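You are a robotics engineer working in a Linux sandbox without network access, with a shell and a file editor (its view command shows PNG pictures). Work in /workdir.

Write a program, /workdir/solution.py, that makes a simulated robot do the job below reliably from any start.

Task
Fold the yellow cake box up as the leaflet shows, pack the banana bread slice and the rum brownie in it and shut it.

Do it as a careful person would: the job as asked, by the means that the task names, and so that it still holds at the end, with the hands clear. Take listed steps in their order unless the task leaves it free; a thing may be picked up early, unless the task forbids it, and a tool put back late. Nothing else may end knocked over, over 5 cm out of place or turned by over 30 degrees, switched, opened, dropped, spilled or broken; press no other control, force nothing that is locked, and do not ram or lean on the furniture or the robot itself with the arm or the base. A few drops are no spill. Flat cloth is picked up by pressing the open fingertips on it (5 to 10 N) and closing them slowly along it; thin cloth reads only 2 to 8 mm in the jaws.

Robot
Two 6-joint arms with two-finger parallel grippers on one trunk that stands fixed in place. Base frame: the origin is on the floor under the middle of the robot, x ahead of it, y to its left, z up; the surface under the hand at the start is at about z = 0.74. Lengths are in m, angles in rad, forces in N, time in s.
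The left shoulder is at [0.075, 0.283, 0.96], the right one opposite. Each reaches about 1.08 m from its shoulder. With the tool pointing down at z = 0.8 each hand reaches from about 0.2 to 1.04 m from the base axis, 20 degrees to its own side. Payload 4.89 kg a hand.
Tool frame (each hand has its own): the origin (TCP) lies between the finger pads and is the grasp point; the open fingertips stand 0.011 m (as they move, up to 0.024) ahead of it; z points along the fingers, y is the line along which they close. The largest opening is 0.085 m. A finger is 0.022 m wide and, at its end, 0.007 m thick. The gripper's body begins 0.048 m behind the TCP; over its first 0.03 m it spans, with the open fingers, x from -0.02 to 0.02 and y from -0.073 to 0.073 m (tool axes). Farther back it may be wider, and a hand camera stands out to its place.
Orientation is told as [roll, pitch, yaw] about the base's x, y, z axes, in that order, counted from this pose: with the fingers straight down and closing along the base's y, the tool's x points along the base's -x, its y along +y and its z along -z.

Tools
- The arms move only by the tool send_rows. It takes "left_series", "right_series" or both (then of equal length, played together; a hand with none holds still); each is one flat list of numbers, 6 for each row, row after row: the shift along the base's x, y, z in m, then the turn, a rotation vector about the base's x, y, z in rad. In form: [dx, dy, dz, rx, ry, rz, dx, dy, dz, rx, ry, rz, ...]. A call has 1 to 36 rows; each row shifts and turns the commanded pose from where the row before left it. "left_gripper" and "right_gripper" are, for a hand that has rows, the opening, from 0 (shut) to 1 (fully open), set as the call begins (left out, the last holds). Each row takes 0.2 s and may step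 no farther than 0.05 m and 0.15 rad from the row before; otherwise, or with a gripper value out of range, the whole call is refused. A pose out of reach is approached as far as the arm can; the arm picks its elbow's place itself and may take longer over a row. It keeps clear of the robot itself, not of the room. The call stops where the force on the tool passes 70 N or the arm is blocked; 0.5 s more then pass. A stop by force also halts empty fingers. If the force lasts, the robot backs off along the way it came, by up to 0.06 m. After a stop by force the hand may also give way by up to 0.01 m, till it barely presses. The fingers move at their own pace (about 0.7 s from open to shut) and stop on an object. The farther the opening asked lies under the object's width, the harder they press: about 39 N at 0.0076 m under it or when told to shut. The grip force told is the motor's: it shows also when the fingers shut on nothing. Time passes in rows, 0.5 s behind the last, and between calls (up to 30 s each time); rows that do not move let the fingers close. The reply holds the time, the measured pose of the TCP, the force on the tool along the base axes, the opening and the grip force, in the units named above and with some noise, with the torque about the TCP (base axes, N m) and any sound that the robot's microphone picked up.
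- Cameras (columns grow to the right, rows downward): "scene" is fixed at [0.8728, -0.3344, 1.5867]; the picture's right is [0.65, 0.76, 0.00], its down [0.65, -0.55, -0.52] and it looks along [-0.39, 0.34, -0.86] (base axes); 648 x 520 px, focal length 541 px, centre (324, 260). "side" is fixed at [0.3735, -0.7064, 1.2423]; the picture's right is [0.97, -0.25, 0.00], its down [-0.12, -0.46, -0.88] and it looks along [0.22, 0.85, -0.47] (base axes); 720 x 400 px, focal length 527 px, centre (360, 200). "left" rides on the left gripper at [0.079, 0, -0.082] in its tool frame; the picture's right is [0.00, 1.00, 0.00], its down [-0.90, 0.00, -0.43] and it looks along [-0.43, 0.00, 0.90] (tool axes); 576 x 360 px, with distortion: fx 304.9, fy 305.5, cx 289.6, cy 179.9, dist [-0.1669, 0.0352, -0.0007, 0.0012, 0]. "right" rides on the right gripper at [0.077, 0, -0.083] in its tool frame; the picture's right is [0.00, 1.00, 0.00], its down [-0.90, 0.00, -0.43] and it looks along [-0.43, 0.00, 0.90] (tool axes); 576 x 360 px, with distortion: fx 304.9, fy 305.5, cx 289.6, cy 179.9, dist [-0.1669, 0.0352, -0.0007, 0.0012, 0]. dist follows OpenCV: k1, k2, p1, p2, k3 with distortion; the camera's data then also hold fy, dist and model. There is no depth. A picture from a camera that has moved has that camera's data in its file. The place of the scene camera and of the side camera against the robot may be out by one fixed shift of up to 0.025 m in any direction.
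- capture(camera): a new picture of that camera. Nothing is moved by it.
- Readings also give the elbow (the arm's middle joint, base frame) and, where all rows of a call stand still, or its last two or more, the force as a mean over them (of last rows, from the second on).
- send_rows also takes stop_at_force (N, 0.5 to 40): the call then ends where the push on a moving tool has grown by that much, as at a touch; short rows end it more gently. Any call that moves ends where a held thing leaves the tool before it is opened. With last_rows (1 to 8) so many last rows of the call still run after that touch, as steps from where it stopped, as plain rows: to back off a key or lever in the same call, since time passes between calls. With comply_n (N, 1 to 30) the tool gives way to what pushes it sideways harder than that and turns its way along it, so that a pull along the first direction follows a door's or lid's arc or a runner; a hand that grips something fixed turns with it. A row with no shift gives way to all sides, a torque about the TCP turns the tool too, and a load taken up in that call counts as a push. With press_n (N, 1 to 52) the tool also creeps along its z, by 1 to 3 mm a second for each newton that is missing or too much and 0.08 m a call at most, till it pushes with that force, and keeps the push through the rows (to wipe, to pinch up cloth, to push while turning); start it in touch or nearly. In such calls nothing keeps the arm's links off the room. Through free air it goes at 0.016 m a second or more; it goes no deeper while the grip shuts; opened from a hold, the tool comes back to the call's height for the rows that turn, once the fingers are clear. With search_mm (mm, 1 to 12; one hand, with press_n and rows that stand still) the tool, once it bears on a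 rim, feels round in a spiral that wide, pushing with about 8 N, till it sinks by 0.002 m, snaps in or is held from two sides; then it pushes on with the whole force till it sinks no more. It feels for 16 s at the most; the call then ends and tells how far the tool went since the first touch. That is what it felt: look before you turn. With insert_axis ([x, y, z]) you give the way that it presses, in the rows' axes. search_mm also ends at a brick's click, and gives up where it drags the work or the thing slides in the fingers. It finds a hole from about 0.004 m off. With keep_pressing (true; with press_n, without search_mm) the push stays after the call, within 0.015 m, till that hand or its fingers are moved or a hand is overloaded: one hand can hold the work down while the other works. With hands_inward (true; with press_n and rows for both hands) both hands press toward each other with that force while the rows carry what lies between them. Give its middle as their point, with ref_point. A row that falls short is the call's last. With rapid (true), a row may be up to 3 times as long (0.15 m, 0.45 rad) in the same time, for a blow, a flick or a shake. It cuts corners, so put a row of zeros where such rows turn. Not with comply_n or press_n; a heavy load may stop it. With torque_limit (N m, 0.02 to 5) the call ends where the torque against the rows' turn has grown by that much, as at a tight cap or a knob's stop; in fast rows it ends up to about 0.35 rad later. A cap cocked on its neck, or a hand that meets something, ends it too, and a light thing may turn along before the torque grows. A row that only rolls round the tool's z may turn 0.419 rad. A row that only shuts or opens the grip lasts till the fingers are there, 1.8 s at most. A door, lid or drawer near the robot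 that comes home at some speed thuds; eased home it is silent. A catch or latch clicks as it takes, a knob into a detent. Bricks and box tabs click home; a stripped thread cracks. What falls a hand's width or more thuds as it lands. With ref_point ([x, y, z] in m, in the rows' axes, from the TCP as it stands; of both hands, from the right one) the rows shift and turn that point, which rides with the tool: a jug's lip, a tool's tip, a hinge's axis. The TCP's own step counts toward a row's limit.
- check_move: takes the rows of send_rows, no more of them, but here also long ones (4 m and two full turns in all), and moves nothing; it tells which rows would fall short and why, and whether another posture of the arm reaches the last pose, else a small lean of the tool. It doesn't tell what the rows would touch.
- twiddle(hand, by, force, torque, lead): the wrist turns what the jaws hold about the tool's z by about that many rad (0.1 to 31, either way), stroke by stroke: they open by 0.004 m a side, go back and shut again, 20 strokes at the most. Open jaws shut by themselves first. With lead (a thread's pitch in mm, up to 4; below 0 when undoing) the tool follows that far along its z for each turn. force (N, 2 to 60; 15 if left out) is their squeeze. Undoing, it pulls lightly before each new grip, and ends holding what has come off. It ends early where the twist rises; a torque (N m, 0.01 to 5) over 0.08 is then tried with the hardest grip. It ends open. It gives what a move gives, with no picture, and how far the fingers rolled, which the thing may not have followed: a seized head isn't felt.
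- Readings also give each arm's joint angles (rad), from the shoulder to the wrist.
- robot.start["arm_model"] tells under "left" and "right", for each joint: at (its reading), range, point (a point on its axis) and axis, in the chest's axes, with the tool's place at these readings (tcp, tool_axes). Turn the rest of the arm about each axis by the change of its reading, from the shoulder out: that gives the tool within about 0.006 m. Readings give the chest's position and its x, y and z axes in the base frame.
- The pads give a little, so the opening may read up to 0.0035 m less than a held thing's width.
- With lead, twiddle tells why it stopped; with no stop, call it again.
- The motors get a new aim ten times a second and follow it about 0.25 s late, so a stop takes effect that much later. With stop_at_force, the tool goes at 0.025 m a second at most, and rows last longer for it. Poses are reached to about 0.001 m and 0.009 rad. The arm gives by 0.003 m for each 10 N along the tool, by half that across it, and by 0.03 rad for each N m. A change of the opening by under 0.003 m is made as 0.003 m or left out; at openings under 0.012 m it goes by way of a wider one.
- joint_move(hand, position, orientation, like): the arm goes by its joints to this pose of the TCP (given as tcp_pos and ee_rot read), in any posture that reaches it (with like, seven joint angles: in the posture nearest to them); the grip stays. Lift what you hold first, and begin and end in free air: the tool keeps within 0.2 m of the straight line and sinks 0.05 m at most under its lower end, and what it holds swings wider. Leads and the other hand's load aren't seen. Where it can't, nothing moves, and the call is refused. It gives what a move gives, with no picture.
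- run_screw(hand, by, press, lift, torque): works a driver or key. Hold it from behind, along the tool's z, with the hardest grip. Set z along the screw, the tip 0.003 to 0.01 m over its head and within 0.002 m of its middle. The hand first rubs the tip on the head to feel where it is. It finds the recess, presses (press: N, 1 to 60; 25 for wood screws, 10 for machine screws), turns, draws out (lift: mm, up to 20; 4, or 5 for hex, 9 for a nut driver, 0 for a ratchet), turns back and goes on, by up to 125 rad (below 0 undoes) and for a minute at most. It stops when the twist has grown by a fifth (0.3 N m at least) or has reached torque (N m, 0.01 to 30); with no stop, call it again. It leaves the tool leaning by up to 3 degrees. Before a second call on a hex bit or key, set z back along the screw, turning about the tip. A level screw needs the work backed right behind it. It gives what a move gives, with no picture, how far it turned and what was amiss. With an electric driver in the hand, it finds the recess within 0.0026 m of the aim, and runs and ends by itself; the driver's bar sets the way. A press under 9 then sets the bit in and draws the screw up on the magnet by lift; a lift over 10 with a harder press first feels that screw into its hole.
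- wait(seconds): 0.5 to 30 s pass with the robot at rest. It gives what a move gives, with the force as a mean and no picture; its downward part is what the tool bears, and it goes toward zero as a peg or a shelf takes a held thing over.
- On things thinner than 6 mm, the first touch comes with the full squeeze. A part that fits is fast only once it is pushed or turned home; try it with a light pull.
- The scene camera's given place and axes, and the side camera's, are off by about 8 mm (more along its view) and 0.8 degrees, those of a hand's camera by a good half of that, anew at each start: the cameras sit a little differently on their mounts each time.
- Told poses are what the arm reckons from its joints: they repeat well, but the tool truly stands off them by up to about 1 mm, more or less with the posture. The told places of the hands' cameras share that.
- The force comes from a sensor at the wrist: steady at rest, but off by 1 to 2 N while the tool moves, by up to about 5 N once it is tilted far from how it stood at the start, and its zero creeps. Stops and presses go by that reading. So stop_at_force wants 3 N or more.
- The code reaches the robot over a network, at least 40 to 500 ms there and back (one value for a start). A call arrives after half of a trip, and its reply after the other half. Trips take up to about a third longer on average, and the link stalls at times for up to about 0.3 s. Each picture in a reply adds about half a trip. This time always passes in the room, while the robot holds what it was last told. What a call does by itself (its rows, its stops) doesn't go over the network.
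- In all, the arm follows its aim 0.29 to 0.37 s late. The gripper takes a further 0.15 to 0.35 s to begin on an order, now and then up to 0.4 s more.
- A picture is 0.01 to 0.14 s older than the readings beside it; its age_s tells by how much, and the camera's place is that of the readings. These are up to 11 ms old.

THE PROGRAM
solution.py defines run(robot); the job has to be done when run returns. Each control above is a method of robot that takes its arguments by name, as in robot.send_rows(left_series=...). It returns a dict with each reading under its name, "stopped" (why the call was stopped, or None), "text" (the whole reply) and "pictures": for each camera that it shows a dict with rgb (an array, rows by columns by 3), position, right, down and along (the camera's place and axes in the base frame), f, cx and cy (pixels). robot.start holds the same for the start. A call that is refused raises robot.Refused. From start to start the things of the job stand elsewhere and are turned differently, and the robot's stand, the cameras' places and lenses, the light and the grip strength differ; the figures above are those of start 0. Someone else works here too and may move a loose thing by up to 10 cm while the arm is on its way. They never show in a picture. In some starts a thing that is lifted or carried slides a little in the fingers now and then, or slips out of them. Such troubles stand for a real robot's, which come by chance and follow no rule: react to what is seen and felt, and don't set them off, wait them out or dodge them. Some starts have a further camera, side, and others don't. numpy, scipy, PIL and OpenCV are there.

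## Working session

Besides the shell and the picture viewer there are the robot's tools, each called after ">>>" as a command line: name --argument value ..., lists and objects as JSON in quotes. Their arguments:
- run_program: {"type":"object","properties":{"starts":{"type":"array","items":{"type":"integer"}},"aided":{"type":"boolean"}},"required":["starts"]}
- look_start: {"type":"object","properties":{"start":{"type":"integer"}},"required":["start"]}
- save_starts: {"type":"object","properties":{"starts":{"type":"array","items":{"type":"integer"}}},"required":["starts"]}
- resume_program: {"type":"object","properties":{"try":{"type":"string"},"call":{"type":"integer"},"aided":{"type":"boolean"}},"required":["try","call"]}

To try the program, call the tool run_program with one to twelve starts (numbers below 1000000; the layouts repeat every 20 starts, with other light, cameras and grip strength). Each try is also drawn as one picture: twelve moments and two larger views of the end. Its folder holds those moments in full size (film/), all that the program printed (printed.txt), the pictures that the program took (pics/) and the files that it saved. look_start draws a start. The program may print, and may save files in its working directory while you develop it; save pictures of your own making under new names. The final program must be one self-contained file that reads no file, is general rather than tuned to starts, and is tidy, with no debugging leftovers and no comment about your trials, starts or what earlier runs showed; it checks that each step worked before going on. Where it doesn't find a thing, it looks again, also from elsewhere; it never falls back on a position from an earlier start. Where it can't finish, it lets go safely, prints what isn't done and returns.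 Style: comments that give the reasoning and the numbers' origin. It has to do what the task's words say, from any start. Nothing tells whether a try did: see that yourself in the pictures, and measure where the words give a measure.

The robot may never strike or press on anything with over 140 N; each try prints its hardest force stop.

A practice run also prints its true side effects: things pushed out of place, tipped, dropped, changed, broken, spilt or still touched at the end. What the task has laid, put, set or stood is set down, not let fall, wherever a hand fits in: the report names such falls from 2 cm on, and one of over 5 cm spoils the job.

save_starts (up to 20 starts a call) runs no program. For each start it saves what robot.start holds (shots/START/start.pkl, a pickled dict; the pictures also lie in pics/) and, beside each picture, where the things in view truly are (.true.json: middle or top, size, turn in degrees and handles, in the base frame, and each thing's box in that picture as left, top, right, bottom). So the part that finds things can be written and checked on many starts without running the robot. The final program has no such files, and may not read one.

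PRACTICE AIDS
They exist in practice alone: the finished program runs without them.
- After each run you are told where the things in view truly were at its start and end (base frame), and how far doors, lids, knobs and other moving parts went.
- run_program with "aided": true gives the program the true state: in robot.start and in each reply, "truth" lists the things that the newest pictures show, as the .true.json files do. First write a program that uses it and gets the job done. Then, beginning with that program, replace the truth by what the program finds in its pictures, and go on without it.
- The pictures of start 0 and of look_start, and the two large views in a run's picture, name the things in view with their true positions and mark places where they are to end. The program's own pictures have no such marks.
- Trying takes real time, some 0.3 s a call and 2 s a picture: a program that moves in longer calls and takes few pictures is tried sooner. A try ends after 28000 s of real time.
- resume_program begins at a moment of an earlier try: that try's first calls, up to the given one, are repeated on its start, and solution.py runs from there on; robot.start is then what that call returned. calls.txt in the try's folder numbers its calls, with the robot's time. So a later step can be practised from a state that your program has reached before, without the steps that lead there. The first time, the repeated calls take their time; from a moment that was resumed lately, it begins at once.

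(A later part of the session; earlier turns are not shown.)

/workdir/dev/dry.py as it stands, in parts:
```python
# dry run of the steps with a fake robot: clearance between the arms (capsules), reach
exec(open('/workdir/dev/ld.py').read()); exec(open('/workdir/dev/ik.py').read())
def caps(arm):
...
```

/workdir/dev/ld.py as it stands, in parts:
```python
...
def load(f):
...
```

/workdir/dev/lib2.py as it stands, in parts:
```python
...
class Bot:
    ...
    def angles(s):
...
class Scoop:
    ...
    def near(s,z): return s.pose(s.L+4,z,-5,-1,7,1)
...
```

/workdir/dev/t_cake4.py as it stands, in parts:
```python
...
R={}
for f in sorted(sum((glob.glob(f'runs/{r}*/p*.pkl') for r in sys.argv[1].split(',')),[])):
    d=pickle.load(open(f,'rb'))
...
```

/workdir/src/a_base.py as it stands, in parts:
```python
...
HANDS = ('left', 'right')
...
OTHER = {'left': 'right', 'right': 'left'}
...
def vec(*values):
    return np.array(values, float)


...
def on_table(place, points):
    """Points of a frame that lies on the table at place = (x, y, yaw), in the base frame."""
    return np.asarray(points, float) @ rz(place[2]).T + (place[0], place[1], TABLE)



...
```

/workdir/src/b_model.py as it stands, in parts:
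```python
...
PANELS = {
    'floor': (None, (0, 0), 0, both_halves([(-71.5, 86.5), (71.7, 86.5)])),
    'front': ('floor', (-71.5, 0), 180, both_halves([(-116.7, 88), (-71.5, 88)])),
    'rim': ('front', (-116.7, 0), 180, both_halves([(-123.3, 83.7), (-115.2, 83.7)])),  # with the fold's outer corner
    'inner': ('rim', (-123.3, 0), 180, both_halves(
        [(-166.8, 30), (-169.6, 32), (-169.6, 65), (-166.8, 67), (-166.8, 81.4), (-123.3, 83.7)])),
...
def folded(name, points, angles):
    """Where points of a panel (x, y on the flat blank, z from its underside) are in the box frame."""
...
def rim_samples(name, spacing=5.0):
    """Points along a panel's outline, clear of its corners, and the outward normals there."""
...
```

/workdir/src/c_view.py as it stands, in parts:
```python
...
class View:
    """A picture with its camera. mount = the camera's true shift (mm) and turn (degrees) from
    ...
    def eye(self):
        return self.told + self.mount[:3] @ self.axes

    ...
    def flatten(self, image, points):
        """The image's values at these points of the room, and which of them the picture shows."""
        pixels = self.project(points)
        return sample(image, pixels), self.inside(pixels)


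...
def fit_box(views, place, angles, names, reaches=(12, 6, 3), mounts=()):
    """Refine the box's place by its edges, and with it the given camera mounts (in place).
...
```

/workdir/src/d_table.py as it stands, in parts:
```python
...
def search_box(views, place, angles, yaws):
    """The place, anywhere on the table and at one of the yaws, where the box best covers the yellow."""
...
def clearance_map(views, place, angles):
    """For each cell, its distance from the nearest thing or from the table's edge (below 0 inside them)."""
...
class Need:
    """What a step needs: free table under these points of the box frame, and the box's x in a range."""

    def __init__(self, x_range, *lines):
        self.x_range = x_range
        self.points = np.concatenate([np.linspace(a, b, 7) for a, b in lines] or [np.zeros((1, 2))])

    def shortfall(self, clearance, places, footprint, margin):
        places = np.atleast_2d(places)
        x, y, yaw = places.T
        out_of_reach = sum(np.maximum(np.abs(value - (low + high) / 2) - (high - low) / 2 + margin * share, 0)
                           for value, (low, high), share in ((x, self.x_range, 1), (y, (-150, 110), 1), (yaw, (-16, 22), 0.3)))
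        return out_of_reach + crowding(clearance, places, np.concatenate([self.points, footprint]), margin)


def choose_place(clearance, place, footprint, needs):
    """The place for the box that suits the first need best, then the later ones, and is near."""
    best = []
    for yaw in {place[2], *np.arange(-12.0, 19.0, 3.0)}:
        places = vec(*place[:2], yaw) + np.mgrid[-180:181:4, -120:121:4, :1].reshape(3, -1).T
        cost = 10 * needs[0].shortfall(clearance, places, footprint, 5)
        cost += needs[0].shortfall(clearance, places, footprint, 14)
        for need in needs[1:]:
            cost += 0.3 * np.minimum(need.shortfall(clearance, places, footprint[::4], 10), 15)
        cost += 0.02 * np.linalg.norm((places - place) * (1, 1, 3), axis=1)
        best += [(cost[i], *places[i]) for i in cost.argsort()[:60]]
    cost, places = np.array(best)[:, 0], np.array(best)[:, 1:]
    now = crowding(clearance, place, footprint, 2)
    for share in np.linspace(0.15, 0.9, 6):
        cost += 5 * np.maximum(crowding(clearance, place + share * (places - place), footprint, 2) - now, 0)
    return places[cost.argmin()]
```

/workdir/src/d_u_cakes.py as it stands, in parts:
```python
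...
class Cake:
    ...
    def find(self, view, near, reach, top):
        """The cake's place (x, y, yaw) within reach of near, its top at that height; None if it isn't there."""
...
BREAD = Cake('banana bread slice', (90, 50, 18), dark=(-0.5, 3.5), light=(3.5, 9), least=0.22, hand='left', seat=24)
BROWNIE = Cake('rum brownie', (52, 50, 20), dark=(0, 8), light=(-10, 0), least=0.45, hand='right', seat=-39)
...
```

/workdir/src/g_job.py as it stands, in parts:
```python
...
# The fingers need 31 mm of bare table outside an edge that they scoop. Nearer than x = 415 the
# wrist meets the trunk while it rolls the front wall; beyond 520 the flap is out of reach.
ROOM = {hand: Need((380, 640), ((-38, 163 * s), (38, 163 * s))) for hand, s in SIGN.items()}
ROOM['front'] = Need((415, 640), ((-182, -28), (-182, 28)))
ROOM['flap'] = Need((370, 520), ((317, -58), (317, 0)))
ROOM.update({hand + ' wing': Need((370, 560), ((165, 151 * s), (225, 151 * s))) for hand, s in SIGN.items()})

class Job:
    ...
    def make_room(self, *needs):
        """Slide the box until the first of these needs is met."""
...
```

View /tmp/a.png

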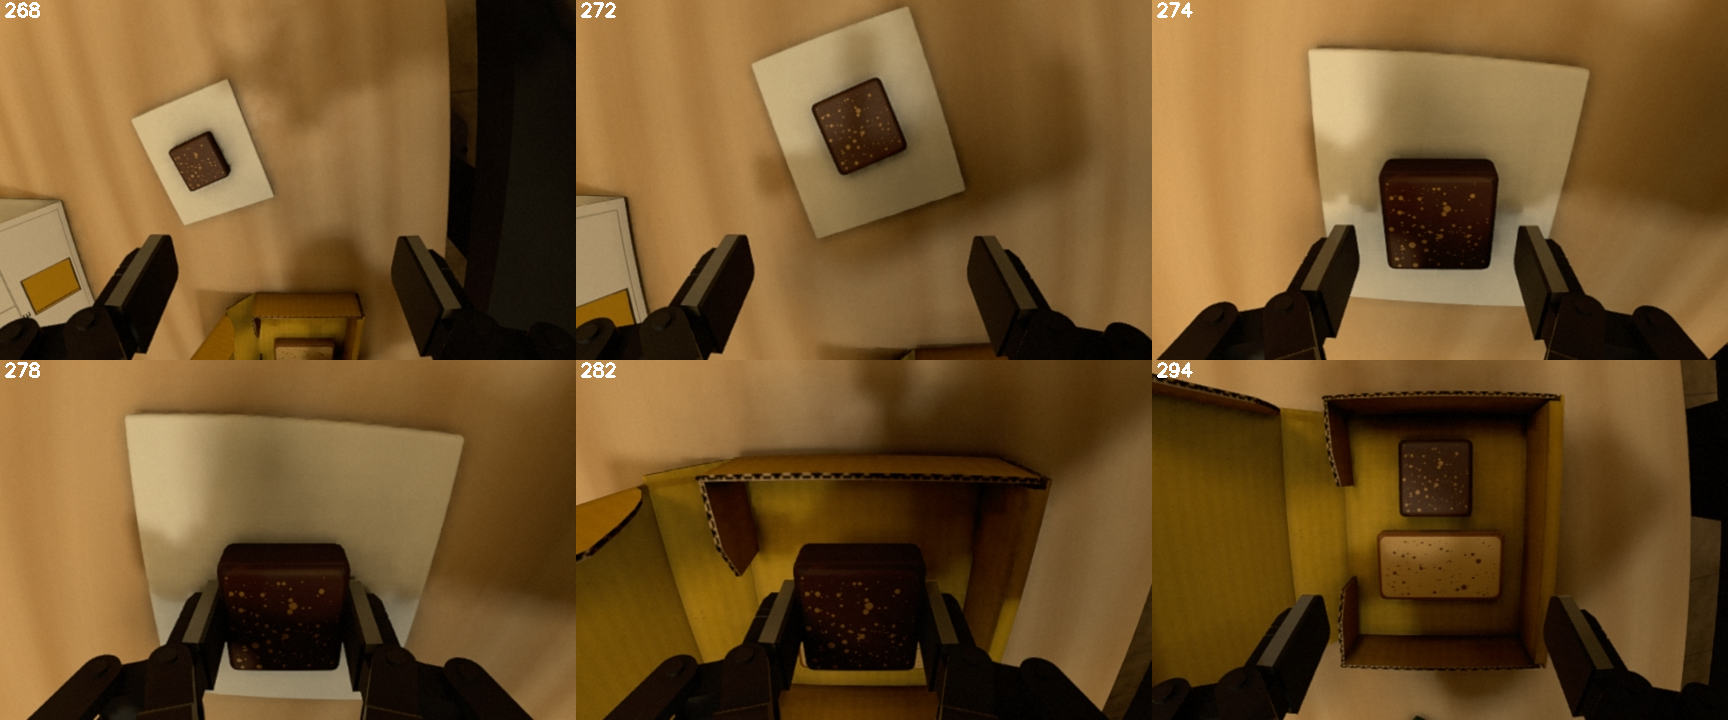

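View /tmp/b.png

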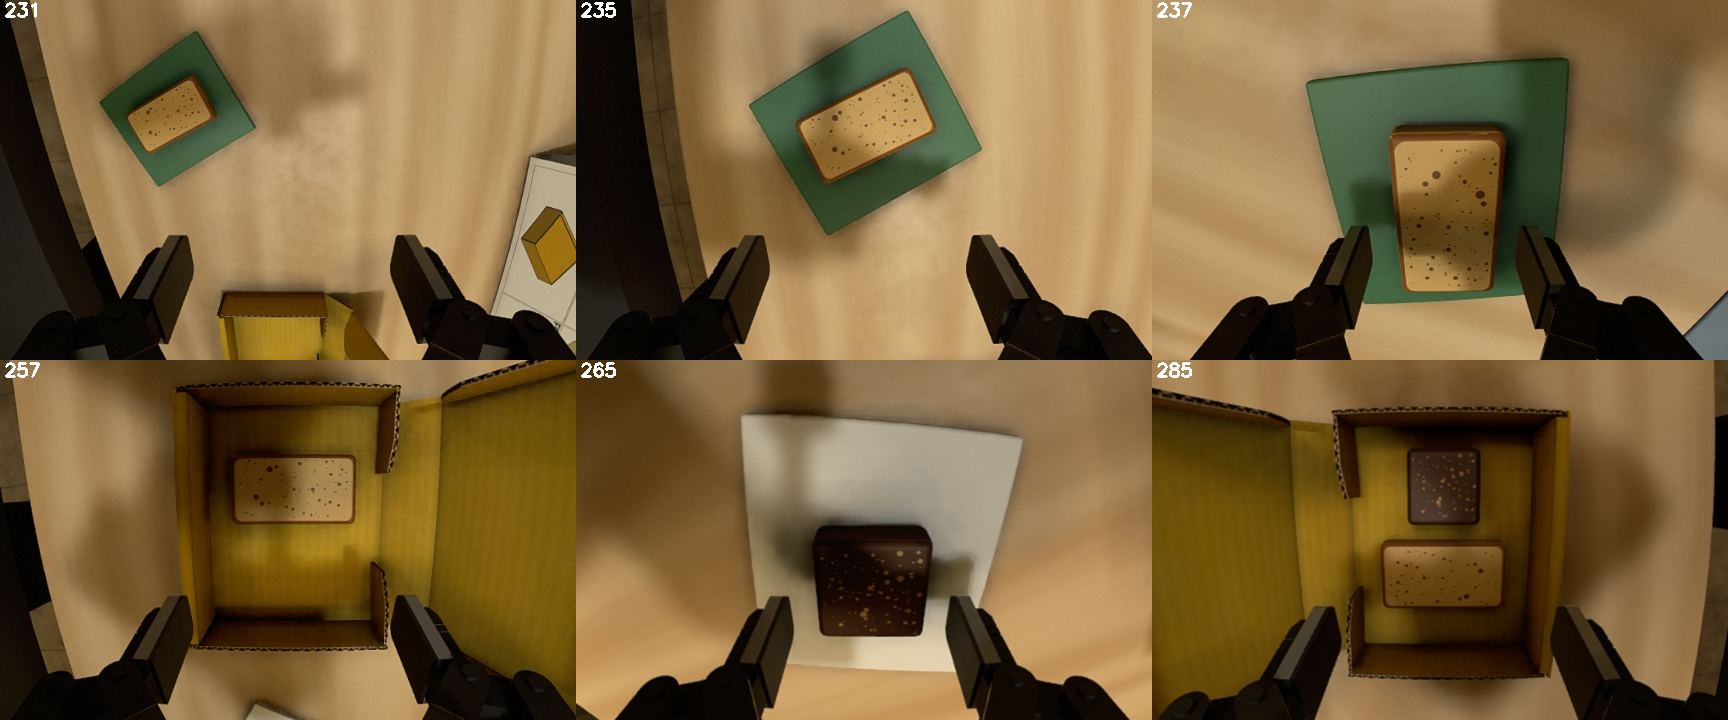

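```bash
cd /workdir && sed -n '251,266p;279,292p' runs/057_start4/log.txt | cut -c1-140; python3 - <<'E'
import pickle,glob
d=pickle.load(open('/workdir/runs/057_start4/p288.pkl','rb'))
for t in d['truth']:
    if 'box' not in t['name']: print(t)
E
```

```text
[240] raise_lid:1026 r(206 -30 187.6) F(-1 -1 -1) w0/31 | Ld=25 box=[-0. -2. -0.],-0,0
[241] locate/stand_back/lift:588 l(-79 9 103.0) F(-0 -0 -0) w0/32 r(207 -30 202.6) F(-1 -0 -1) w0/31 | FW=89 box=[-0. -2. -0.],-0,0
[242] locate/stand_back:757 l(30 182 296.3) F(-0 0 -1) w85/0 r(30 -182 296.9) F(0 -1 -0) w85/0 | box=[-0. -2. -0.],-0,0
[243] locate:769 CAP left place=[421.7 -72.2  -9. ] | box=[-0. -2. -0.],-0,0
[244] locate:769 CAP right place=[421.7 -72.2  -9. ] | box=[-0. -2. -0.],-0,0
MEASURE {'back': 45}
[245] pack/find_cake/view_from:750 l(21 311 230.7) F(0 1 -1) w85/0 | 
[246] pack/find_cake/view_from:751 CAP left place=[421.6 -73.1  -8.7] | 
[247] pack/find_cake/look_down_on:1056 r(30 -322 297.1) F(-0 -0 -1) w85/0 | 
[248] pack/find_cake/look_down_on:1057 l(-72 211 220.1) F(-1 1 -1) w85/0 | 
[249] pack/find_cake/look_down_on/view_from:750 l(-71 211 120.5) F(0 2 -2) w85/0 | BW=47
[250] pack/find_cake/look_down_on/view_from:751 CAP left place=[421.6 -73.1  -8.7] | 
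[251] pack:1078 l(-72 261 39.1) F(-0 1 -0) w64/0 | 
[252] pack:1079 CAP left place=[421.6 -73.1  -8.7] | 
[253] pack:1082 l(-72 261 7.8) F(-1 1 6) w65/1 | 
[254] pack:1084 l(-72 261 14.2) F(-0 1 -1) w64/0 | 
[267] locate:769 CAP left place=[421.6 -73.1  -8.7] | 
[268] locate:769 CAP right place=[421.6 -73.1  -8.7] | 
[269] packed/look_down_on:1056 r(30 -322 296.6) F(0 0 1) w85/0 | 
[270] packed/look_down_on:1057 l(0 -27 220.3) F(0 1 -1) w85/0 | 
[271] packed/look_down_on/view_from:750 l(-0 -27 120.5) F(-0 1 -1) w85/0 | 
[272] packed/look_down_on/view_from:751 CAP left place=[421.5 -73.8  -8.7] | 
[273] pack/find_cake/view_from:750 r(20 -310 230.5) F(-0 -1 0) w85/0 | 
[274] pack/find_cake/view_from:751 CAP right place=[421.5 -73.8  -8.7] | 
[275] pack/find_cake/look_down_on:1056 l(30 321 296.8) F(0 1 -1) w85/0 | 
[276] pack/find_cake/look_down_on:1057 r(100 -175 219.8) F(-0 -1 1) w85/0 | 
[277] pack/find_cake/look_down_on/view_from:750 r(99 -175 121.1) F(0 0 0) w85/0 | 
[278] pack/find_cake/look_down_on/view_from:751 CAP right place=[421.5 -73.8  -8.7] | 
[279] pack:1078 r(103 -220 38.6) F(-0 -1 -0) w64/0 | 
[280] pack:1079 CAP right place=[421.5 -73.8  -8.7] | 
{'name': 'banana bread slice', 'centre': [0.426, -0.05, 0.752], 'size': [0.09, 0.05, 0.018], 'yaw': -9.0, 'tilt': 0, 'foot_top_z': [0.743, 0.761]}
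{'name': 'rum brownie', 'centre': [0.417, -0.111, 0.806], 'size': [0.052, 0.05, 0.02], 'yaw': -99.0, 'tilt': 0, 'foot_top_z': [0.796, 0.816]}
```

```bash
cd /workdir && grep -E "pack:" runs/057_start4/log.txt | cut -c1-100; grep -E "\[25[5-9]\]" runs/057_start4/calls.txt | head; sed -n '255,258p' runs/057_start4/calls.txt | cut -c1-300; grep -n "printed\|Side\|side eff" -i runs/057_start4/printed.txt | head
```

```text
[251] pack:1078 l(-72 261 39.1) F(-0 1 -0) w64/0 | 
[252] pack:1079 CAP left place=[421.6 -73.1  -8.7] | 
[253] pack:1082 l(-72 261 7.8) F(-1 1 6) w65/1 | 
[254] pack:1084 l(-72 261 14.2) F(-0 1 -1) w64/0 | 
[255] pack:1085 l(-72 261 11.7) F(-0 0 -1) w47/1 | 
[256] pack:1086 CAP left place=[421.6 -73.1  -8.7] | 
[257] pack:1091 l(-72 261 57.8) F(-0 1 -2) w47/1 | 
[258] pack:1092 CAP left place=[421.6 -73.1  -8.7] | 
[259] pack:1091 l(2 24 58.8) F(-0 0 -2) w47/1 | 
[260] pack:1092 CAP left place=[421.6 -73.1  -8.7] | 
[261] pack:1094 l(2 24 16.3) F(0 1 -1) w47/1 | 
[262] pack:1095 l(2 23 6.1) F(-0 1 1) w47/1 | 
[263] pack:1096 l(1 24 6.7) F(0 1 -1) w57/0 | 
[264] pack:1097 l(2 25 77.4) F(-0 1 -2) w57/0 | 
[279] pack:1078 r(103 -220 38.6) F(-0 -1 -0) w64/0 | 
[280] pack:1079 CAP right place=[421.5 -73.8  -8.7] | 
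[281] pack:1082 r(102 -220 7.5) F(-1 -1 5) w64/2 | 
[282] pack:1084 r(102 -220 15.1) F(0 -1 -1) w64/0 | 
[283] pack:1085 r(102 -220 10.9) F(0 -1 1) w47/1 | 
[284] pack:1086 CAP right place=[421.5 -73.8  -8.7] | 
[285] pack:1091 r(102 -220 57.5) F(0 -0 -1) w47/1 | 
[286] pack:1092 CAP right place=[421.5 -73.8  -8.7] | 
[287] pack:1091 r(1 -38 59.1) F(0 -1 0) w47/1 | 
[288] pack:1092 CAP right place=[421.5 -73.8  -8.7] | 
[289] pack:1094 r(2 -39 15.6) F(-0 -0 -0) w47/1 | 
[290] pack:1095 r(1 -39 6.0) F(0 -1 -0) w47/1 | 
[291] pack:1096 r(2 -39 6.6) F(1 -1 -1) w56/0 | 
[292] pack:1097 r(1 -39 78.3) F(1 -0 -0) w56/0 | 
255 623.2 s send_rows
256 623.3 s capture
257 625.3 s send_rows
258 625.4 s capture
```

```bash
cd /workdir && cat > dev/t_trk.py <<'E'
exec(open('/workdir/dev/ld.py').read())
G=0.7
def speckles(view, spot, top, size):
    x, y = np.meshgrid(*(G * np.arange(-round(s / 2 / G), round(s / 2 / G) + 1) for s in size), indexing='ij')
    shade = np.log(view.flatten(view.rgb[..., :2].mean(2) + 25, on_table(spot, np.dstack([x, y, np.full(x.shape, top)])))[0] + 1)
    return np.clip(cv2.GaussianBlur(shade, (0, 0), S1) - cv2.GaussianBlur(shade, (0, 0), S2), -CL, CL)
def track(c, pattern, view, near, reach, top, swing):
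    best, found = -1, None
    for yaw in near[2] + np.arange(-swing, swing + 1, 2):
        spot = vec(*near[:2], yaw)
        score = cv2.matchTemplate(speckles(view, spot, top, vec(*c.size[:2]) - 12 + 2 * reach), pattern, cv2.TM_CCOEFF_NORMED)
        if score.max() > best:
            off = (np.array(np.unravel_index(score.argmax(), score.shape)) - np.array(score.shape) // 2) * G
            best, found = score.max(), vec(*on_table(spot, (*off, 0))[:2], yaw)
    return found, best
S1,S2,CL=map(float,sys.argv[2:5])
for run_ in sorted(sum((glob.glob(f'runs/{r}*') for r in sys.argv[1].split(',')),[])):
    pat={}; last=None
    for f in sorted(glob.glob(run_+'/p*.pkl')):
        d=pickle.load(open(f,'rb')); w=d['where']
        if not re.search('pack',w) or 'find_cake/view' in w: continue
        d=load(f); v=d['view']
        T={c:[t for t in d['truth'] if t['name']==c.name] for c in (BREAD,BROWNIE)}
        if 'find_cake/look' in w:
            for c in T:
                if T[c] and c not in pat:
                    s=c.find(v,v.eye(),55,8+c.size[2])
                    if s is not None: pat[c]=(speckles(v,s,8+c.size[2],vec(*c.size[:2])-12),s); last=c
            continue
        for c in ([last] if 'packed' not in w else pat):
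            if not T[c]: continue
            t=T[c][0]; p=vec(*t['centre'])*1000; top=p[2]-740+c.size[2]/2
            t0=time.time()
            if 'packed' in w: s,b=track(c,pat[c][0],v,vec(*p[:2]+(10,-8),t['yaw']),50,top,180); s2,b2=track(c,pat[c][0],v,vec(*on_table(d['place'],(0,-c.seat*2.2,0))[:2],t['yaw']),25,top,180)
            else:
                s,b=max((track(c,pat[c][0],v,vec(*p[:2]+(4,-3),t['yaw']+k),15,top,8) for k in (0,180)),key=lambda r:r[1]); s2,b2=track(c,pat[c][0],v,vec(*p[:2]+(4,-3),t['yaw']+90),15,top,8)
            print(f[5:],w[-14:],c.name[:3],f'{b:.2f} false {b2:.2f}',s[:2]-p[:2],f"{(s[2]-t['yaw']+90)%180-90:.0f} t={time.time()-t0:.1f}")
E
python3 dev/t_trk.py 054,056_start0,056_start2,057 1.2 4 0.3 2>&1 | cut -c1-100 | awk 'NR%1==0' | sed 's/_start/s/; s/.pkl//' | head -90
```

```text
Traceback (most recent call last):
  File "/workdir/dev/t_trk.py", line 31, in <module>
    if not T[c]: continue
           ~^^^
KeyError: None
```

```bash
cd /workdir && sed -i 's/            if not T\[c\]: continue/            if c is None or not T[c]: continue/' dev/t_trk.py && python3 dev/t_trk.py 056_start0,056_start2,057 1.2 4 0.3 2>&1 | cut -c1-100 | sed 's/_start/s/; s/.pkl//' | head -90
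```

```text
057s4/p252 pack:1079 ban 0.79 false 0.12 [1.7 2.1] 0 t=0.1
057s4/p256 pack:1086 ban 0.51 false 0.19 [1.3 1.6] 0 t=0.1
057s4/p258 pack:1092 ban 0.56 false 0.17 [1.3 1.6] 0 t=0.1
057s4/p260 pack:1092 ban 0.55 false 0.19 [1.2 1.7] 0 t=0.1
057s4/p272 /view_from:751 ban 0.73 false 0.19 [2.3 1.7] 0 t=2.3
057s4/p280 pack:1079 rum 0.88 false 0.18 [-0.6  1.5] 0 t=0.1
057s4/p284 pack:1086 rum 0.78 false 0.23 [-1.2  1.9] 0 t=0.1
057s4/p286 pack:1092 rum 0.75 false 0.20 [-0.2  2.1] 0 t=0.1
057s4/p288 pack:1092 rum 0.78 false 0.17 [-0.4  0.5] 0 t=0.1
057s4/p300 /view_from:751 ban 0.75 false 0.23 [0.  0.7] 0 t=2.2
057s4/p300 /view_from:751 rum 0.91 false 0.21 [-0.9 -0.6] 0 t=1.9
057s5/p245 pack:1079 ban 0.75 false 0.12 [ 1.6 -1.4] 0 t=0.1
057s5/p249 pack:1086 ban 0.53 false 0.18 [ 1.1 -1.9] 0 t=0.1
057s5/p251 pack:1092 ban 0.61 false 0.19 [ 2.1 -1.9] 0 t=0.1
057s5/p253 pack:1092 ban 0.59 false 0.17 [ 2.1 -1.3] 0 t=0.1
057s5/p266 /view_from:751 ban 0.73 false 0.22 [ 1.  -2.3] 0 t=2.3
057s5/p274 pack:1079 rum 0.84 false 0.15 [-0.9 -0.6] 0 t=0.1
057s5/p278 pack:1086 rum 0.65 false 0.18 [-0.2 -0.5] 0 t=0.1
057s5/p280 pack:1092 rum 0.64 false 0.18 [-1.6 -0.8] 0 t=0.1
057s5/p282 pack:1092 rum 0.62 false 0.18 [-0.4  0.5] 0 t=0.1
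057s5/p294 /view_from:751 ban 0.75 false 0.21 [ 0.4 -1.5] 0 t=2.3
057s5/p294 /view_from:751 rum 0.87 false 0.23 [-0.2 -0.7] 0 t=1.9
057s5/p313 pack:1079 rum 0.79 false 0.18 [1.  0.3] 0 t=0.1
057s5/p317 pack:1086 rum 0.48 false 0.15 [-1.9  0.1] 0 t=0.1
057s5/p319 pack:1092 rum 0.84 false 0.17 [-1.2 -0. ] 0 t=0.1
057s5/p327 /view_from:751 ban 0.75 false 0.22 [ 0.4 -1.5] 0 t=2.2
057s5/p327 /view_from:751 rum 0.86 false 0.22 [-0.9 -0.6] 0 t=1.8
057s5/p335 pack:1079 rum 0.90 false 0.16 [-1.4 -1.4] 0 t=0.1
057s5/p339 pack:1086 rum 0.53 false 0.18 [-0.1 -1.7] 2 t=0.1
057s5/p341 pack:1092 rum 0.52 false 0.19 [-0.8 -2.1] 0 t=0.1
057s5/p343 pack:1092 rum 0.53 false 0.20 [-0.8 -2.2] 0 t=0.1
057s5/p356 /view_from:751 ban 0.73 false 0.22 [ 0.5 -0.8] 0 t=2.3
057s5/p356 /view_from:751 rum 0.86 false 0.22 [-0.2 -0.7] 0 t=1.8
057s8/p237 pack:1079 ban 0.76 false 0.12 [-0.3 -1.6] 0 t=0.1
057s8/p241 pack:1086 ban 0.44 false 0.13 [ 0.4 -1.3] 0 t=0.1
057s8/p243 pack:1092 ban 0.50 false 0.14 [ 0.4 -1.3] 0 t=0.1
057s8/p245 pack:1092 ban 0.53 false 0.15 [-0.1 -1.2] 0 t=0.1
057s8/p257 /view_from:751 ban 0.76 false 0.22 [ 0.1 -0.8] 0 t=2.1
057s8/p265 pack:1079 rum 0.83 false 0.16 [ 0.6 -2. ] 0 t=0.1
057s8/p269 pack:1086 rum 0.64 false 0.21 [ 1.2 -2.3] 0 t=0.1
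057s8/p271 pack:1092 rum 0.65 false 0.22 [ 0.9 -1.5] 2 t=0.1
057s8/p273 pack:1092 rum 0.67 false 0.21 [ 2.2 -0. ] 0 t=0.1
057s8/p285 /view_from:751 ban 0.78 false 0.22 [ 1.4 -1.6] 0 t=2.1
057s8/p285 /view_from:751 rum 0.88 false 0.23 [ 2.2 -1. ] 0 t=1.7
057s8/p293 pack:1079 rum 0.87 false 0.15 [ 2.  -1.4] 0 t=0.1
057s8/p297 pack:1086 rum 0.34 false 0.18 [-0.4 -4.7] 2 t=0.1
057s8/p299 pack:1092 rum 0.76 false 0.17 [ 0.5 -2.6] 0 t=0.1
057s8/p307 /view_from:751 ban 0.78 false 0.22 [ 1.  -1.2] 0 t=2.1
057s8/p307 /view_from:751 rum 0.88 false 0.25 [ 1.  -1.2] 0 t=1.8
057s8/p334 pack:1079 rum 0.85 false 0.16 [1.  0.9] 0 t=0.1
057s8/p338 pack:1086 rum 0.67 false 0.17 [1.  1.5] 2 t=0.1
057s8/p340 pack:1092 rum 0.65 false 0.19 [1.  1.5] 2 t=0.1
057s8/p342 pack:1092 rum 0.63 false 0.18 [0.2 2.2] 2 t=0.1
057s8/p354 /view_from:751 ban 0.78 false 0.21 [ 1.  -0.6] 0 t=2.1
057s8/p354 /view_from:751 rum 0.86 false 0.24 [ 1.  -0.6] 0 t=1.8
057s8/p362 pack:1079 rum 0.79 false 0.19 [-0.6  0.2] 2 t=0.1
057s8/p366 pack:1086 rum 0.44 false 0.24 [-1.2  0.5] 0 t=0.1
057s8/p368 pack:1092 rum 0.84 false 0.19 [ 0.1 -0.4] 0 t=0.1
057s8/p376 /view_from:751 ban 0.78 false 0.22 [ 0.3 -1.2] 0 t=2.2
057s8/p376 /view_from:751 rum 0.86 false 0.25 [ 1.7 -0.6] 0 t=1.8
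```

```bash
cd /workdir && cat dev/t_dry.py | head -50; python3 - <<'E'
import pickle
L=pickle.load(open('/workdir/dev/layouts.pkl','rb'))
print(type(L)); k=list(L)[0] if isinstance(L,dict) else 0; print(L[k])
E
for r in runs/056* runs/057*; do echo $r $(grep -oE "place=\[[^]]*\]" $r/log.txt | sed 's/place=//' | awk '{gsub(/[\[\]]/,""); s=sprintf("(%d %d %d)",$1,$2,$3); if ((($1-a)^2+($2-b)^2)>100 || ($3-c)^2>9) printf "%s ", s; a=$1;b=$2;c=$3}'); done
```

```text
exec(open('/workdir/dev/dry.py').read())
sel=sys.argv[1].split(',') if len(sys.argv)>1 else None
for st in STEPS:
    if sel and st[0] not in sel: continue
    xs=(415,500,600) if 'front' in st[0] else (375,450,520) if st[0] in('fold_back','fold_flap') else (375,460,560)
    R=[]
    for p in [(x,y,a) for x in xs for y in (-130,-10,100) for a in (-16,3,22)]:
        t=trial(p,*st); R.append((t.worst,t.miss,t.lim,p))
    nom=[r for r in R if r[3][1:]==(-10,3)][1]
    print(st,'nominal',nom[0])
    print('    ',*[f"{r[3]} {r[0][0]} {r[0][1].split()[0]};" for r in sorted(R) if r[0][0]<min(nom[0][0]-6,30)][:7])
    print('     miss',*[f"{r[3]} {r[1]};" for r in R if r[1][0]>1][:4])
<class 'dict'>
{'yellow cake box': {'name': 'yellow cake box', 'centre': [0.49, 0.001, 0.741], 'size': [0.173, 0.143, 0.003], 'yaw': -91.0, 'tilt': 0, 'foot_top_z': [0.74, 0.743], 'box': [265, 222, 369, 294]}, 'banana bread slice': {'name': 'banana bread slice', 'centre': [0.57, 0.23, 0.757], 'size': [0.09, 0.05, 0.018], 'yaw': 39.0, 'tilt': 0, 'foot_top_z': [0.748, 0.766], 'box': [308, 167, 354, 195]}, 'yellow cake box inside': {'name': 'yellow cake box inside', 'top': [0.491, 0.001, 0.743], 'size': [0.146, 0.106], 'yaw': -91.0}, 'rum brownie': {'name': 'rum brownie', 'centre': [0.587, -0.26, 0.758], 'size': [0.052, 0.05, 0.02], 'yaw':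 -175.0, 'tilt': 0, 'foot_top_z': [0.748, 0.768], 'box': [400, 325, 453, 370]}, 'white cake board': {'name': 'white cake board', 'centre': [0.587, -0.26, 0.744], 'size': [0.14, 0.12, 0.008], 'yaw': -179.0, 'tilt': 0, 'foot_top_z': [0.74, 0.748], 'box': [360, 313, 498, 400]}, 'yellow cake box right side': {'name': 'yellow cake box right side', 'centre': [0.488, -0.108, 0.741], 'moves': 'turns', 'axis': [-1.0, 0.01, 0.0], 'pivot': [0.489, -0.085, 0.741], 'now': 0.0, 'shut_open': [90.0, 0.0], 'box': [277, 279, 375, 313]}, 'green cake board': {'name': 'green cake board', 'centre': [0.57, 0.23, 0.744], 'size': [0.14, 0.12, 0.008], 'yaw': 43.0, 'tilt': 0, 'foot_top_z': [0.74, 0.748], 'box': [287, 166, 374, 210]}, 'yellow cake box right back ear': {'name': 'yellow cake box right back ear', 'centre': [0.582, -0.109, 0.741], 'handles': [[0.601, -0.105, 0.741]], 'moves': 'turns', 'axis': [-0.01, -1.0, 0.0], 'pivot': [0.556, -0.109, 0.741], 'now': 0.0, 'shut_open': [90.0, 0.0], 'box': [367, 275, 405, 297]}, 'yellow cake box right front ear': {'name': 'yellow cake box right front ear', 'centre': [0.392, -0.106, 0.741], 'handles': [[0.369, -0.102, 0.741]], 'moves': 'turns', 'axis': [0.01, 1.0, 0.0], 'pivot': [0.42, -0.108, 0.741], 'now': -0.0, 'shut_open': [90.0, 0.0], 'box': [237, 294, 281, 317]}, 'yellow cake box right lid wing': {'name': 'yellow cake box right lid wing', 'centre': [0.674, -0.1, 0.741], 'handles': [[0.685, -0.112, 0.741]], 'moves': 'turns', 'axis': [-1.0, 0.01, 0.0], 'pivot': [0.672, -0.083, 0.741], 'now': 0.0, 'shut_open': [90.0, 0.0], 'box': [400, 261, 472, 283]}, 'green pop stick': {'name': 'green pop stick', 'centre': [0.798, 0.66, 0.8], 'size': [0.019, 0.019, 0.101], 'yaw': -90.0, 'tilt': 0, 'foot_top_z': [0.75, 0.851]}, 'yellow cake box left lid wing': {'name':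 'yellow cake box left lid wing', 'centre': [0.677, 0.098, 0.741], 'handles': [[0.687, 0.11, 0.741]], 'moves': 'turns', 'axis': [1.0, -0.01, 0.0], 'pivot': [0.674, 0.081, 0.741], 'now': 0.0, 'shut_open': [90.0, 0.0], 'box': [372, 204, 433, 220]}, 'yellow cake box left back ear': {'name': 'yellow cake box left back ear', 'centre': [0.585, 0.109, 0.741], 'handles': [[0.603, 0.1, 0.741]], 'moves': 'turns', 'axis': [-0.01, -1.0, 0.0], 'pivot': [0.559, 0.11, 0.741], 'now': 0.0, 'shut_open': [90.0, 0.0], 'box': [338, 209, 370, 222]}, 'yellow cake box back wall': {'name': 'yellow cake box back wall', 'centre': [0.584, 0.0, 0.741], 'moves': 'turns', 'axis': [-0.01, -1.0, 0.0], 'pivot': [0.561, 0.001, 0.741], 'now': -0.0, 'shut_open': [90.0, 0.0], 'box': [344, 219, 397, 279]}, 'yellow cake box front wall': {'name': 'yellow cake box front wall', 'centre': [0.395, 0.002, 0.741], 'moves': 'turns', 'axis': [0.01, 1.0, 0.0], 'pivot': [0.418, 0.002, 0.741], 'now': -0.0, 'shut_open': [90.0, 0.0], 'box': [238, 232, 275, 299]}, 'yellow cake box wall top': {'name': 'yellow cake box wall top', 'centre': [0.369, 0.003, 0.741], 'moves': 'turns', 'axis': [0.01, 1.0, 0.0], 'pivot': [0.373, 0.003, 0.741], 'now': -0.0, 'shut_open': [90.0, 0.0], 'box': [235, 237, 244, 298]}}
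runs/056_start0 (480 0 0) (498 11 0) (489 2 0)
runs/056_start1 (480 0 0) (356 -59 10) (397 -43 6) (427 -45 0) (386 -46 0)
runs/056_start2 (480 0 0) (424 -27 17)
runs/056_start3 (480 0 0) (438 -39 3)
runs/057_start4 (480 0 0) (400 -63 25) (430 -67 -9) (416 -70 -9)
runs/057_start5 (480 0 0) (411 35 -9) (429 -2 -9) (402 13 -9)
runs/057_start6 (480 0 0) (451 -10 30) (493 -28 15) (486 -25 18)
runs/057_start8 (480 0 0) (408 15 -5) (426 40 -6)
```

```bash
cd /workdir && cat dev/lay2.py lay2.py 2>/dev/null | head -60; python3 - <<'E'
import pickle
L=pickle.load(open('/workdir/dev/layouts.pkl','rb'))
for k in (0,6): print(k,[(n,t.get('centre'),t.get('size'),t.get('yaw')) for n,t in L[k].items() if 'yellow cake box' not in n])
E
cat dev/t_map.py | head -40
```

```text
import json,pickle,numpy as np,cv2
from rect import project
OUT=np.array([(-168,0),(-165,82),(-117,83.5),(-117,88),(-126,89),(-126,120),(-104,130.5),(-68,132),(68,132),(97,130.5),(119,120),(119,89),(122,82),(160,120),(230,120),(243,82),(250,76),(286,66),(286,0)])/1000
OUT=np.r_[OUT,OUT[::-1]*[1,-1]]
W=np.full((4*330,5*380,3),255,np.uint8); L={}
for i in range(20):
    T={}
    for c in ['scene','right','left','side']:
        for t in json.load(open(f'shots/{i}/pics/000_{c}.true.json'))['things']: T[t['name']]=t
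    L[i]=T
    b=T['yellow cake box']; c=np.array(b['centre'][:2]); a=np.radians(b['yaw']+90)
    R=lambda a:np.array([[np.cos(a),-np.sin(a)],[np.sin(a),np.cos(a)]])
    s=pickle.load(open(f'shots/{i}/start.pkl','rb')); p=s['pictures']['scene']
    v,u=np.mgrid[0:330,0:380]; X=np.stack([1.05-v/380,0.5-u/380,0*u+0.74],-1).reshape(-1,3)
    uv=np.array(project(p,X)); uv=uv if uv.shape[1]==2 else uv.T
    im=cv2.remap(p['rgb'][:,:,::-1],uv[:,0].reshape(330,380).astype('f4'),uv[:,1].reshape(330,380).astype('f4'),1)
    px=lambda P:np.round(np.c_[(0.5-P[:,1])*380,(1.05-P[:,0])*380]).astype(np.int32)
    cv2.polylines(im,[px(OUT@R(a).T+c)],True,(255,0,0),1); s=f'{i:2d} box {c[0]*1000:.0f},{c[1]*1000:.0f},{np.degrees(a):.0f}'
    for n in ['white cake board','green cake board','banana bread slice','rum brownie','box leaflet']:
        if n not in T: continue
        t=T[n]; q=np.array([(1,1),(1,-1),(-1,-1),(-1,1)])*np.array(t['size'][:2])/2
        P=(q@R(np.radians(t['yaw'])).T+t['centre'][:2])
        cv2.polylines(im,[px(P)],True,(0,0,255),1)
        s+=f" {n[:5]} {t['centre'][0]*1000:.0f},{t['centre'][1]*1000:.0f},{t['yaw']:.0f}"
    print(s); cv2.putText(im,str(i),(5,20),0,0.7,(0,255,255))
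    for x in (0.3,0.4,0.5): cv2.line(im,*[tuple(q) for q in px(np.array([[x,0.02],[x,-0.02]]))],(255,255,255))
    W[(i//5)*330:(i//5+1)*330,(i%5)*380:(i%5+1)*380]=im
print(T['box leaflet'],T['banana bread slice'],T['rum brownie'],sep='\n'); print(sorted({n for T in L.values() for n in T if 'cake box' not in n}))
pickle.dump(L,open('dev/layouts.pkl','wb'))
cv2.imwrite('v/a.png',W)
0 [('banana bread slice', [0.57, 0.23, 0.757], [0.09, 0.05, 0.018], 39.0), ('rum brownie', [0.587, -0.26, 0.758], [0.052, 0.05, 0.02], -175.0), ('white cake board', [0.587, -0.26, 0.744], [0.14, 0.12, 0.008], -179.0), ('green cake board', [0.57, 0.23, 0.744], [0.14, 0.12, 0.008], 43.0), ('green pop stick', [0.798, 0.66, 0.8], [0.019, 0.019, 0.101], -90.0)]
6 [('banana bread slice', [0.548, 0.301, 0.757], [0.09, 0.05, 0.018], 134.0), ('rum brownie', [0.548, -0.329, 0.758], [0.052, 0.05, 0.02], -129.0), ('green cake board', [0.548, 0.301, 0.744], [0.14, 0.12, 0.008], 138.0), ('white cake board', [0.548, -0.329, 0.744], [0.14, 0.12, 0.008], -133.0)]
import sys,pickle,time
exec(''.join(open(f'/workdir/src/{n}.py').read() for n in ('a_base','b_model','c_view','d_table')))
np.set_printoptions(precision=1,suppress=True,linewidth=170)
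ims=[]
N=[Need((380,640),((-38,163*s),(38,163*s))) for s in (1,-1)]+[Need((415,640),((-182,-28),(-182,28)))]+[Need((360,525),((317,-58),(317,0)))]
foot=np.concatenate([rim_samples(n,14)[0][:,:2] for n in PANELS]); print(len(foot))
for k in (1,13,16,18):
    d=f'runs/046_start{k}/'; c,B=pickle.load(open(d+'true.pkl','rb')); tp=vec(c[0],c[1],np.degrees(np.arctan2(B[1,0],B[0,0])))
    M={h:np.zeros(6) for h in HANDS}
    V=[View(pickle.load(open(d+n+'.pkl','rb')),M[h]) for h in HANDS for n in (f'sv_{h}',f'cal_{h}0',f'cal_{h}1',f'cal_{h}2')]
    t=time.time(); p0=search_box(V[::4],vec(480,0,0),{},np.arange(-60,61,3.)); t1=time.time()
    p,sh=fit_box(V,p0,{},list(PANELS),(14,8,4,3),list(M.values())); t2=time.time()
    C=clearance_map(V,p,{}); t3=time.time()
    q=choose_place(C,p,foot,N); t4=time.time()
    print(k,p0-tp,p-tp,round(sh,2),p,'->',q,[n.shortfall(C,q,foot,2) for n in N],vec(t1-t,t2-t1,t3-t2,t4-t3))
    im=np.mean([v.flatten(v.rgb,CELLS)[0] for v in V[::4]],0).astype(np.uint8)
    im[np.abs(C)<4]=(255,0,0); im[C<-4]//=2
    for P in on_table(q,np.c_[np.concatenate([foot]+[n.points for n in N]),np.zeros(len(foot)+28)]):
        i,j=np.round((P[:2]-CORNER)/CELL).astype(int); im[i,j]=(0,255,255)
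    ims.append(im[::-1,::-1,::-1])
cv2.imwrite('v/a.png',cv2.resize(np.vstack([np.hstack(ims[:2]),np.hstack(ims[2:])]),None,fx=1.5,fy=1.5))
```

```bash
cd /workdir && python3 - <<'E'
import re
p='src/d_table.py'; s=open(p).read()
s=s.replace('''    """What a step needs: free table under these points of the box frame, and the box's x in a range."""
''','''    """What a step needs: free table under these points of the box frame, and the box's x in a range.
    Farther to a side or more askew than these ranges, one arm's elbow would meet the other's wrist."""

    Y_RANGE, YAW_RANGE = (-100, 45), (-11, 14)
''')
s=s.replace('''                           for value, (low, high), share in ((x, self.x_range, 1), (y, (-150, 110), 1), (yaw, (-16, 22), 0.3)))''',
'''                           for value, (low, high), share in ((x, self.x_range, 1), (y, self.Y_RANGE, 1), (yaw, self.YAW_RANGE, 0.3)))''')
s=s.replace("np.arange(-12.0, 19.0, 3.0)","np.arange(-9.0, 13.0, 3.0)")
open(p,'w').write(s)
p='src/g_job.py'; s=open(p).read()
s=s.replace("ROOM['flap'] = Need((370, 520)","ROOM['flap'] = Need((380, 510)").replace("Need((370, 560), ((165","Need((380, 510), ((165").replace("beyond 520 the flap","beyond 510 the flap")
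open(p,'w').write(s)
E
cat > dev/t_plan.py <<'E'
exec(open('/workdir/dev/ld.py').read())
def survey_of(run_):
    f='/tmp/sv_'+run_.split('/')[-1]+'.pkl'
    if os.path.exists(f): return pickle.load(open(f,'rb'))
    if '046' in run_:
        d=run_+'/'; M={h:np.zeros(6) for h in HANDS}
        V=[View(pickle.load(open(d+n+'.pkl','rb')),M[h]) for h in HANDS for n in (f'sv_{h}',f'cal_{h}0',f'cal_{h}1',f'cal_{h}2')]
        p=search_box(V[::4],vec(480,0,0),{},np.arange(-60,61,3.))
    else:
        D=[load(f) for f in sorted(glob.glob(run_+'/p*.pkl'))[:8]]; M={h:np.zeros(6) for h in HANDS}
        V=[View(d['pic'],M[d['hand']]) for d in D]; p=D[-1]['place']
    p,sh=fit_box(V,p,{},list(PANELS),(14,8,4,3),list(M.values())); r=(p,clearance_map(V,p,{})); pickle.dump(r,open(f,'wb')); return r
class J(Job):
    def __init__(s,p,C): s.place=p; s.clearance=C; s.angles={}; s.out=''
    def slide(s,g): s.place=g; s.out+=f'>({g[0]:.0f} {g[1]:.0f} {g[2]:.0f})'
    def locate(s): pass
    def room(s,tag,*n):
        s.out+=' '+tag; s.make_room(*n)
        fp=np.concatenate([folded(name, rim_samples(name, 14)[0], s.angles) for name in PANELS]); fp=fp[(fp[:,2]<12)|(fp[:,0]>80),:2]
        v=ROOM[n[0]].shortfall(s.clearance,s.place,fp,0)[0]
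        if v>0: s.out+=f'!!{v:.0f}'
for run_ in sorted(sum((glob.glob(f'runs/{r}*') for r in sys.argv[1].split(',')),[])):
    j=J(*survey_of(run_)); j.out=f'{run_[5:]} ({j.place[0]:.0f} {j.place[1]:.0f} {j.place[2]:.0f})'
    for h in ('right','left'): j.room(h[0],h,OTHER[h],'front'); j.angles[h+' side']=85
    for h in HANDS: j.angles.update({h+' front ear':80,h+' back ear':93})
    j.room('F','front'); j.angles.update({n:90 for n in list(j.angles)+['front','rim','inner']})
    j.room('B','flap','right wing','left wing'); j.angles.update(back=6,lid=7); j.room('f','flap','right wing','left wing'); j.angles['flap']=49
    for h in ('right','left'): j.room('w',h+' wing',OTHER[h]+' wing','flap'); j.angles[h+' wing']=100
    print(j.out,flush=True)
E
time python3 dev/t_plan.py 046_start13,046_start16,046_start18,052,056,057
```

```text
046_start13 (495 -35 32) r>(463 -27 9) l F B>(435 -27 9) f w w
046_start16 (430 11 5) r>(422 31 -3) l>(426 -17 6) F B>(398 -21 3) f w w
046_start18 (623 -27 32) r>(611 -27 9) l F B>(495 -27 9) f w w
052_start7 (559 -8 3) r l F B>(495 -8 3) f w w
056_start0 (489 3 -1) r l F B f w w
056_start1 (362 -56 10) r>(394 -44 6) l F>(422 -44 0) B>(394 -44 -6) f w w
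056_start2 (421 -31 17) r>(425 -31 9) l F B f w w
056_start3 (439 -40 4) r l F B f w w
057_start4 (399 -67 26) r>(423 -63 -6) l F B f w w
057_start5 (412 36 -9) r l>(428 -0 -6) F B>(400 -0 -6) f w w
057_start6 (455 -11 30) r>(495 -31 12) l F B f w w
057_start8 (414 10 -6) r>(450 30 0) l F B f w w
real	0m21.192s
user	0m28.008s
sys	0m1.182s
```

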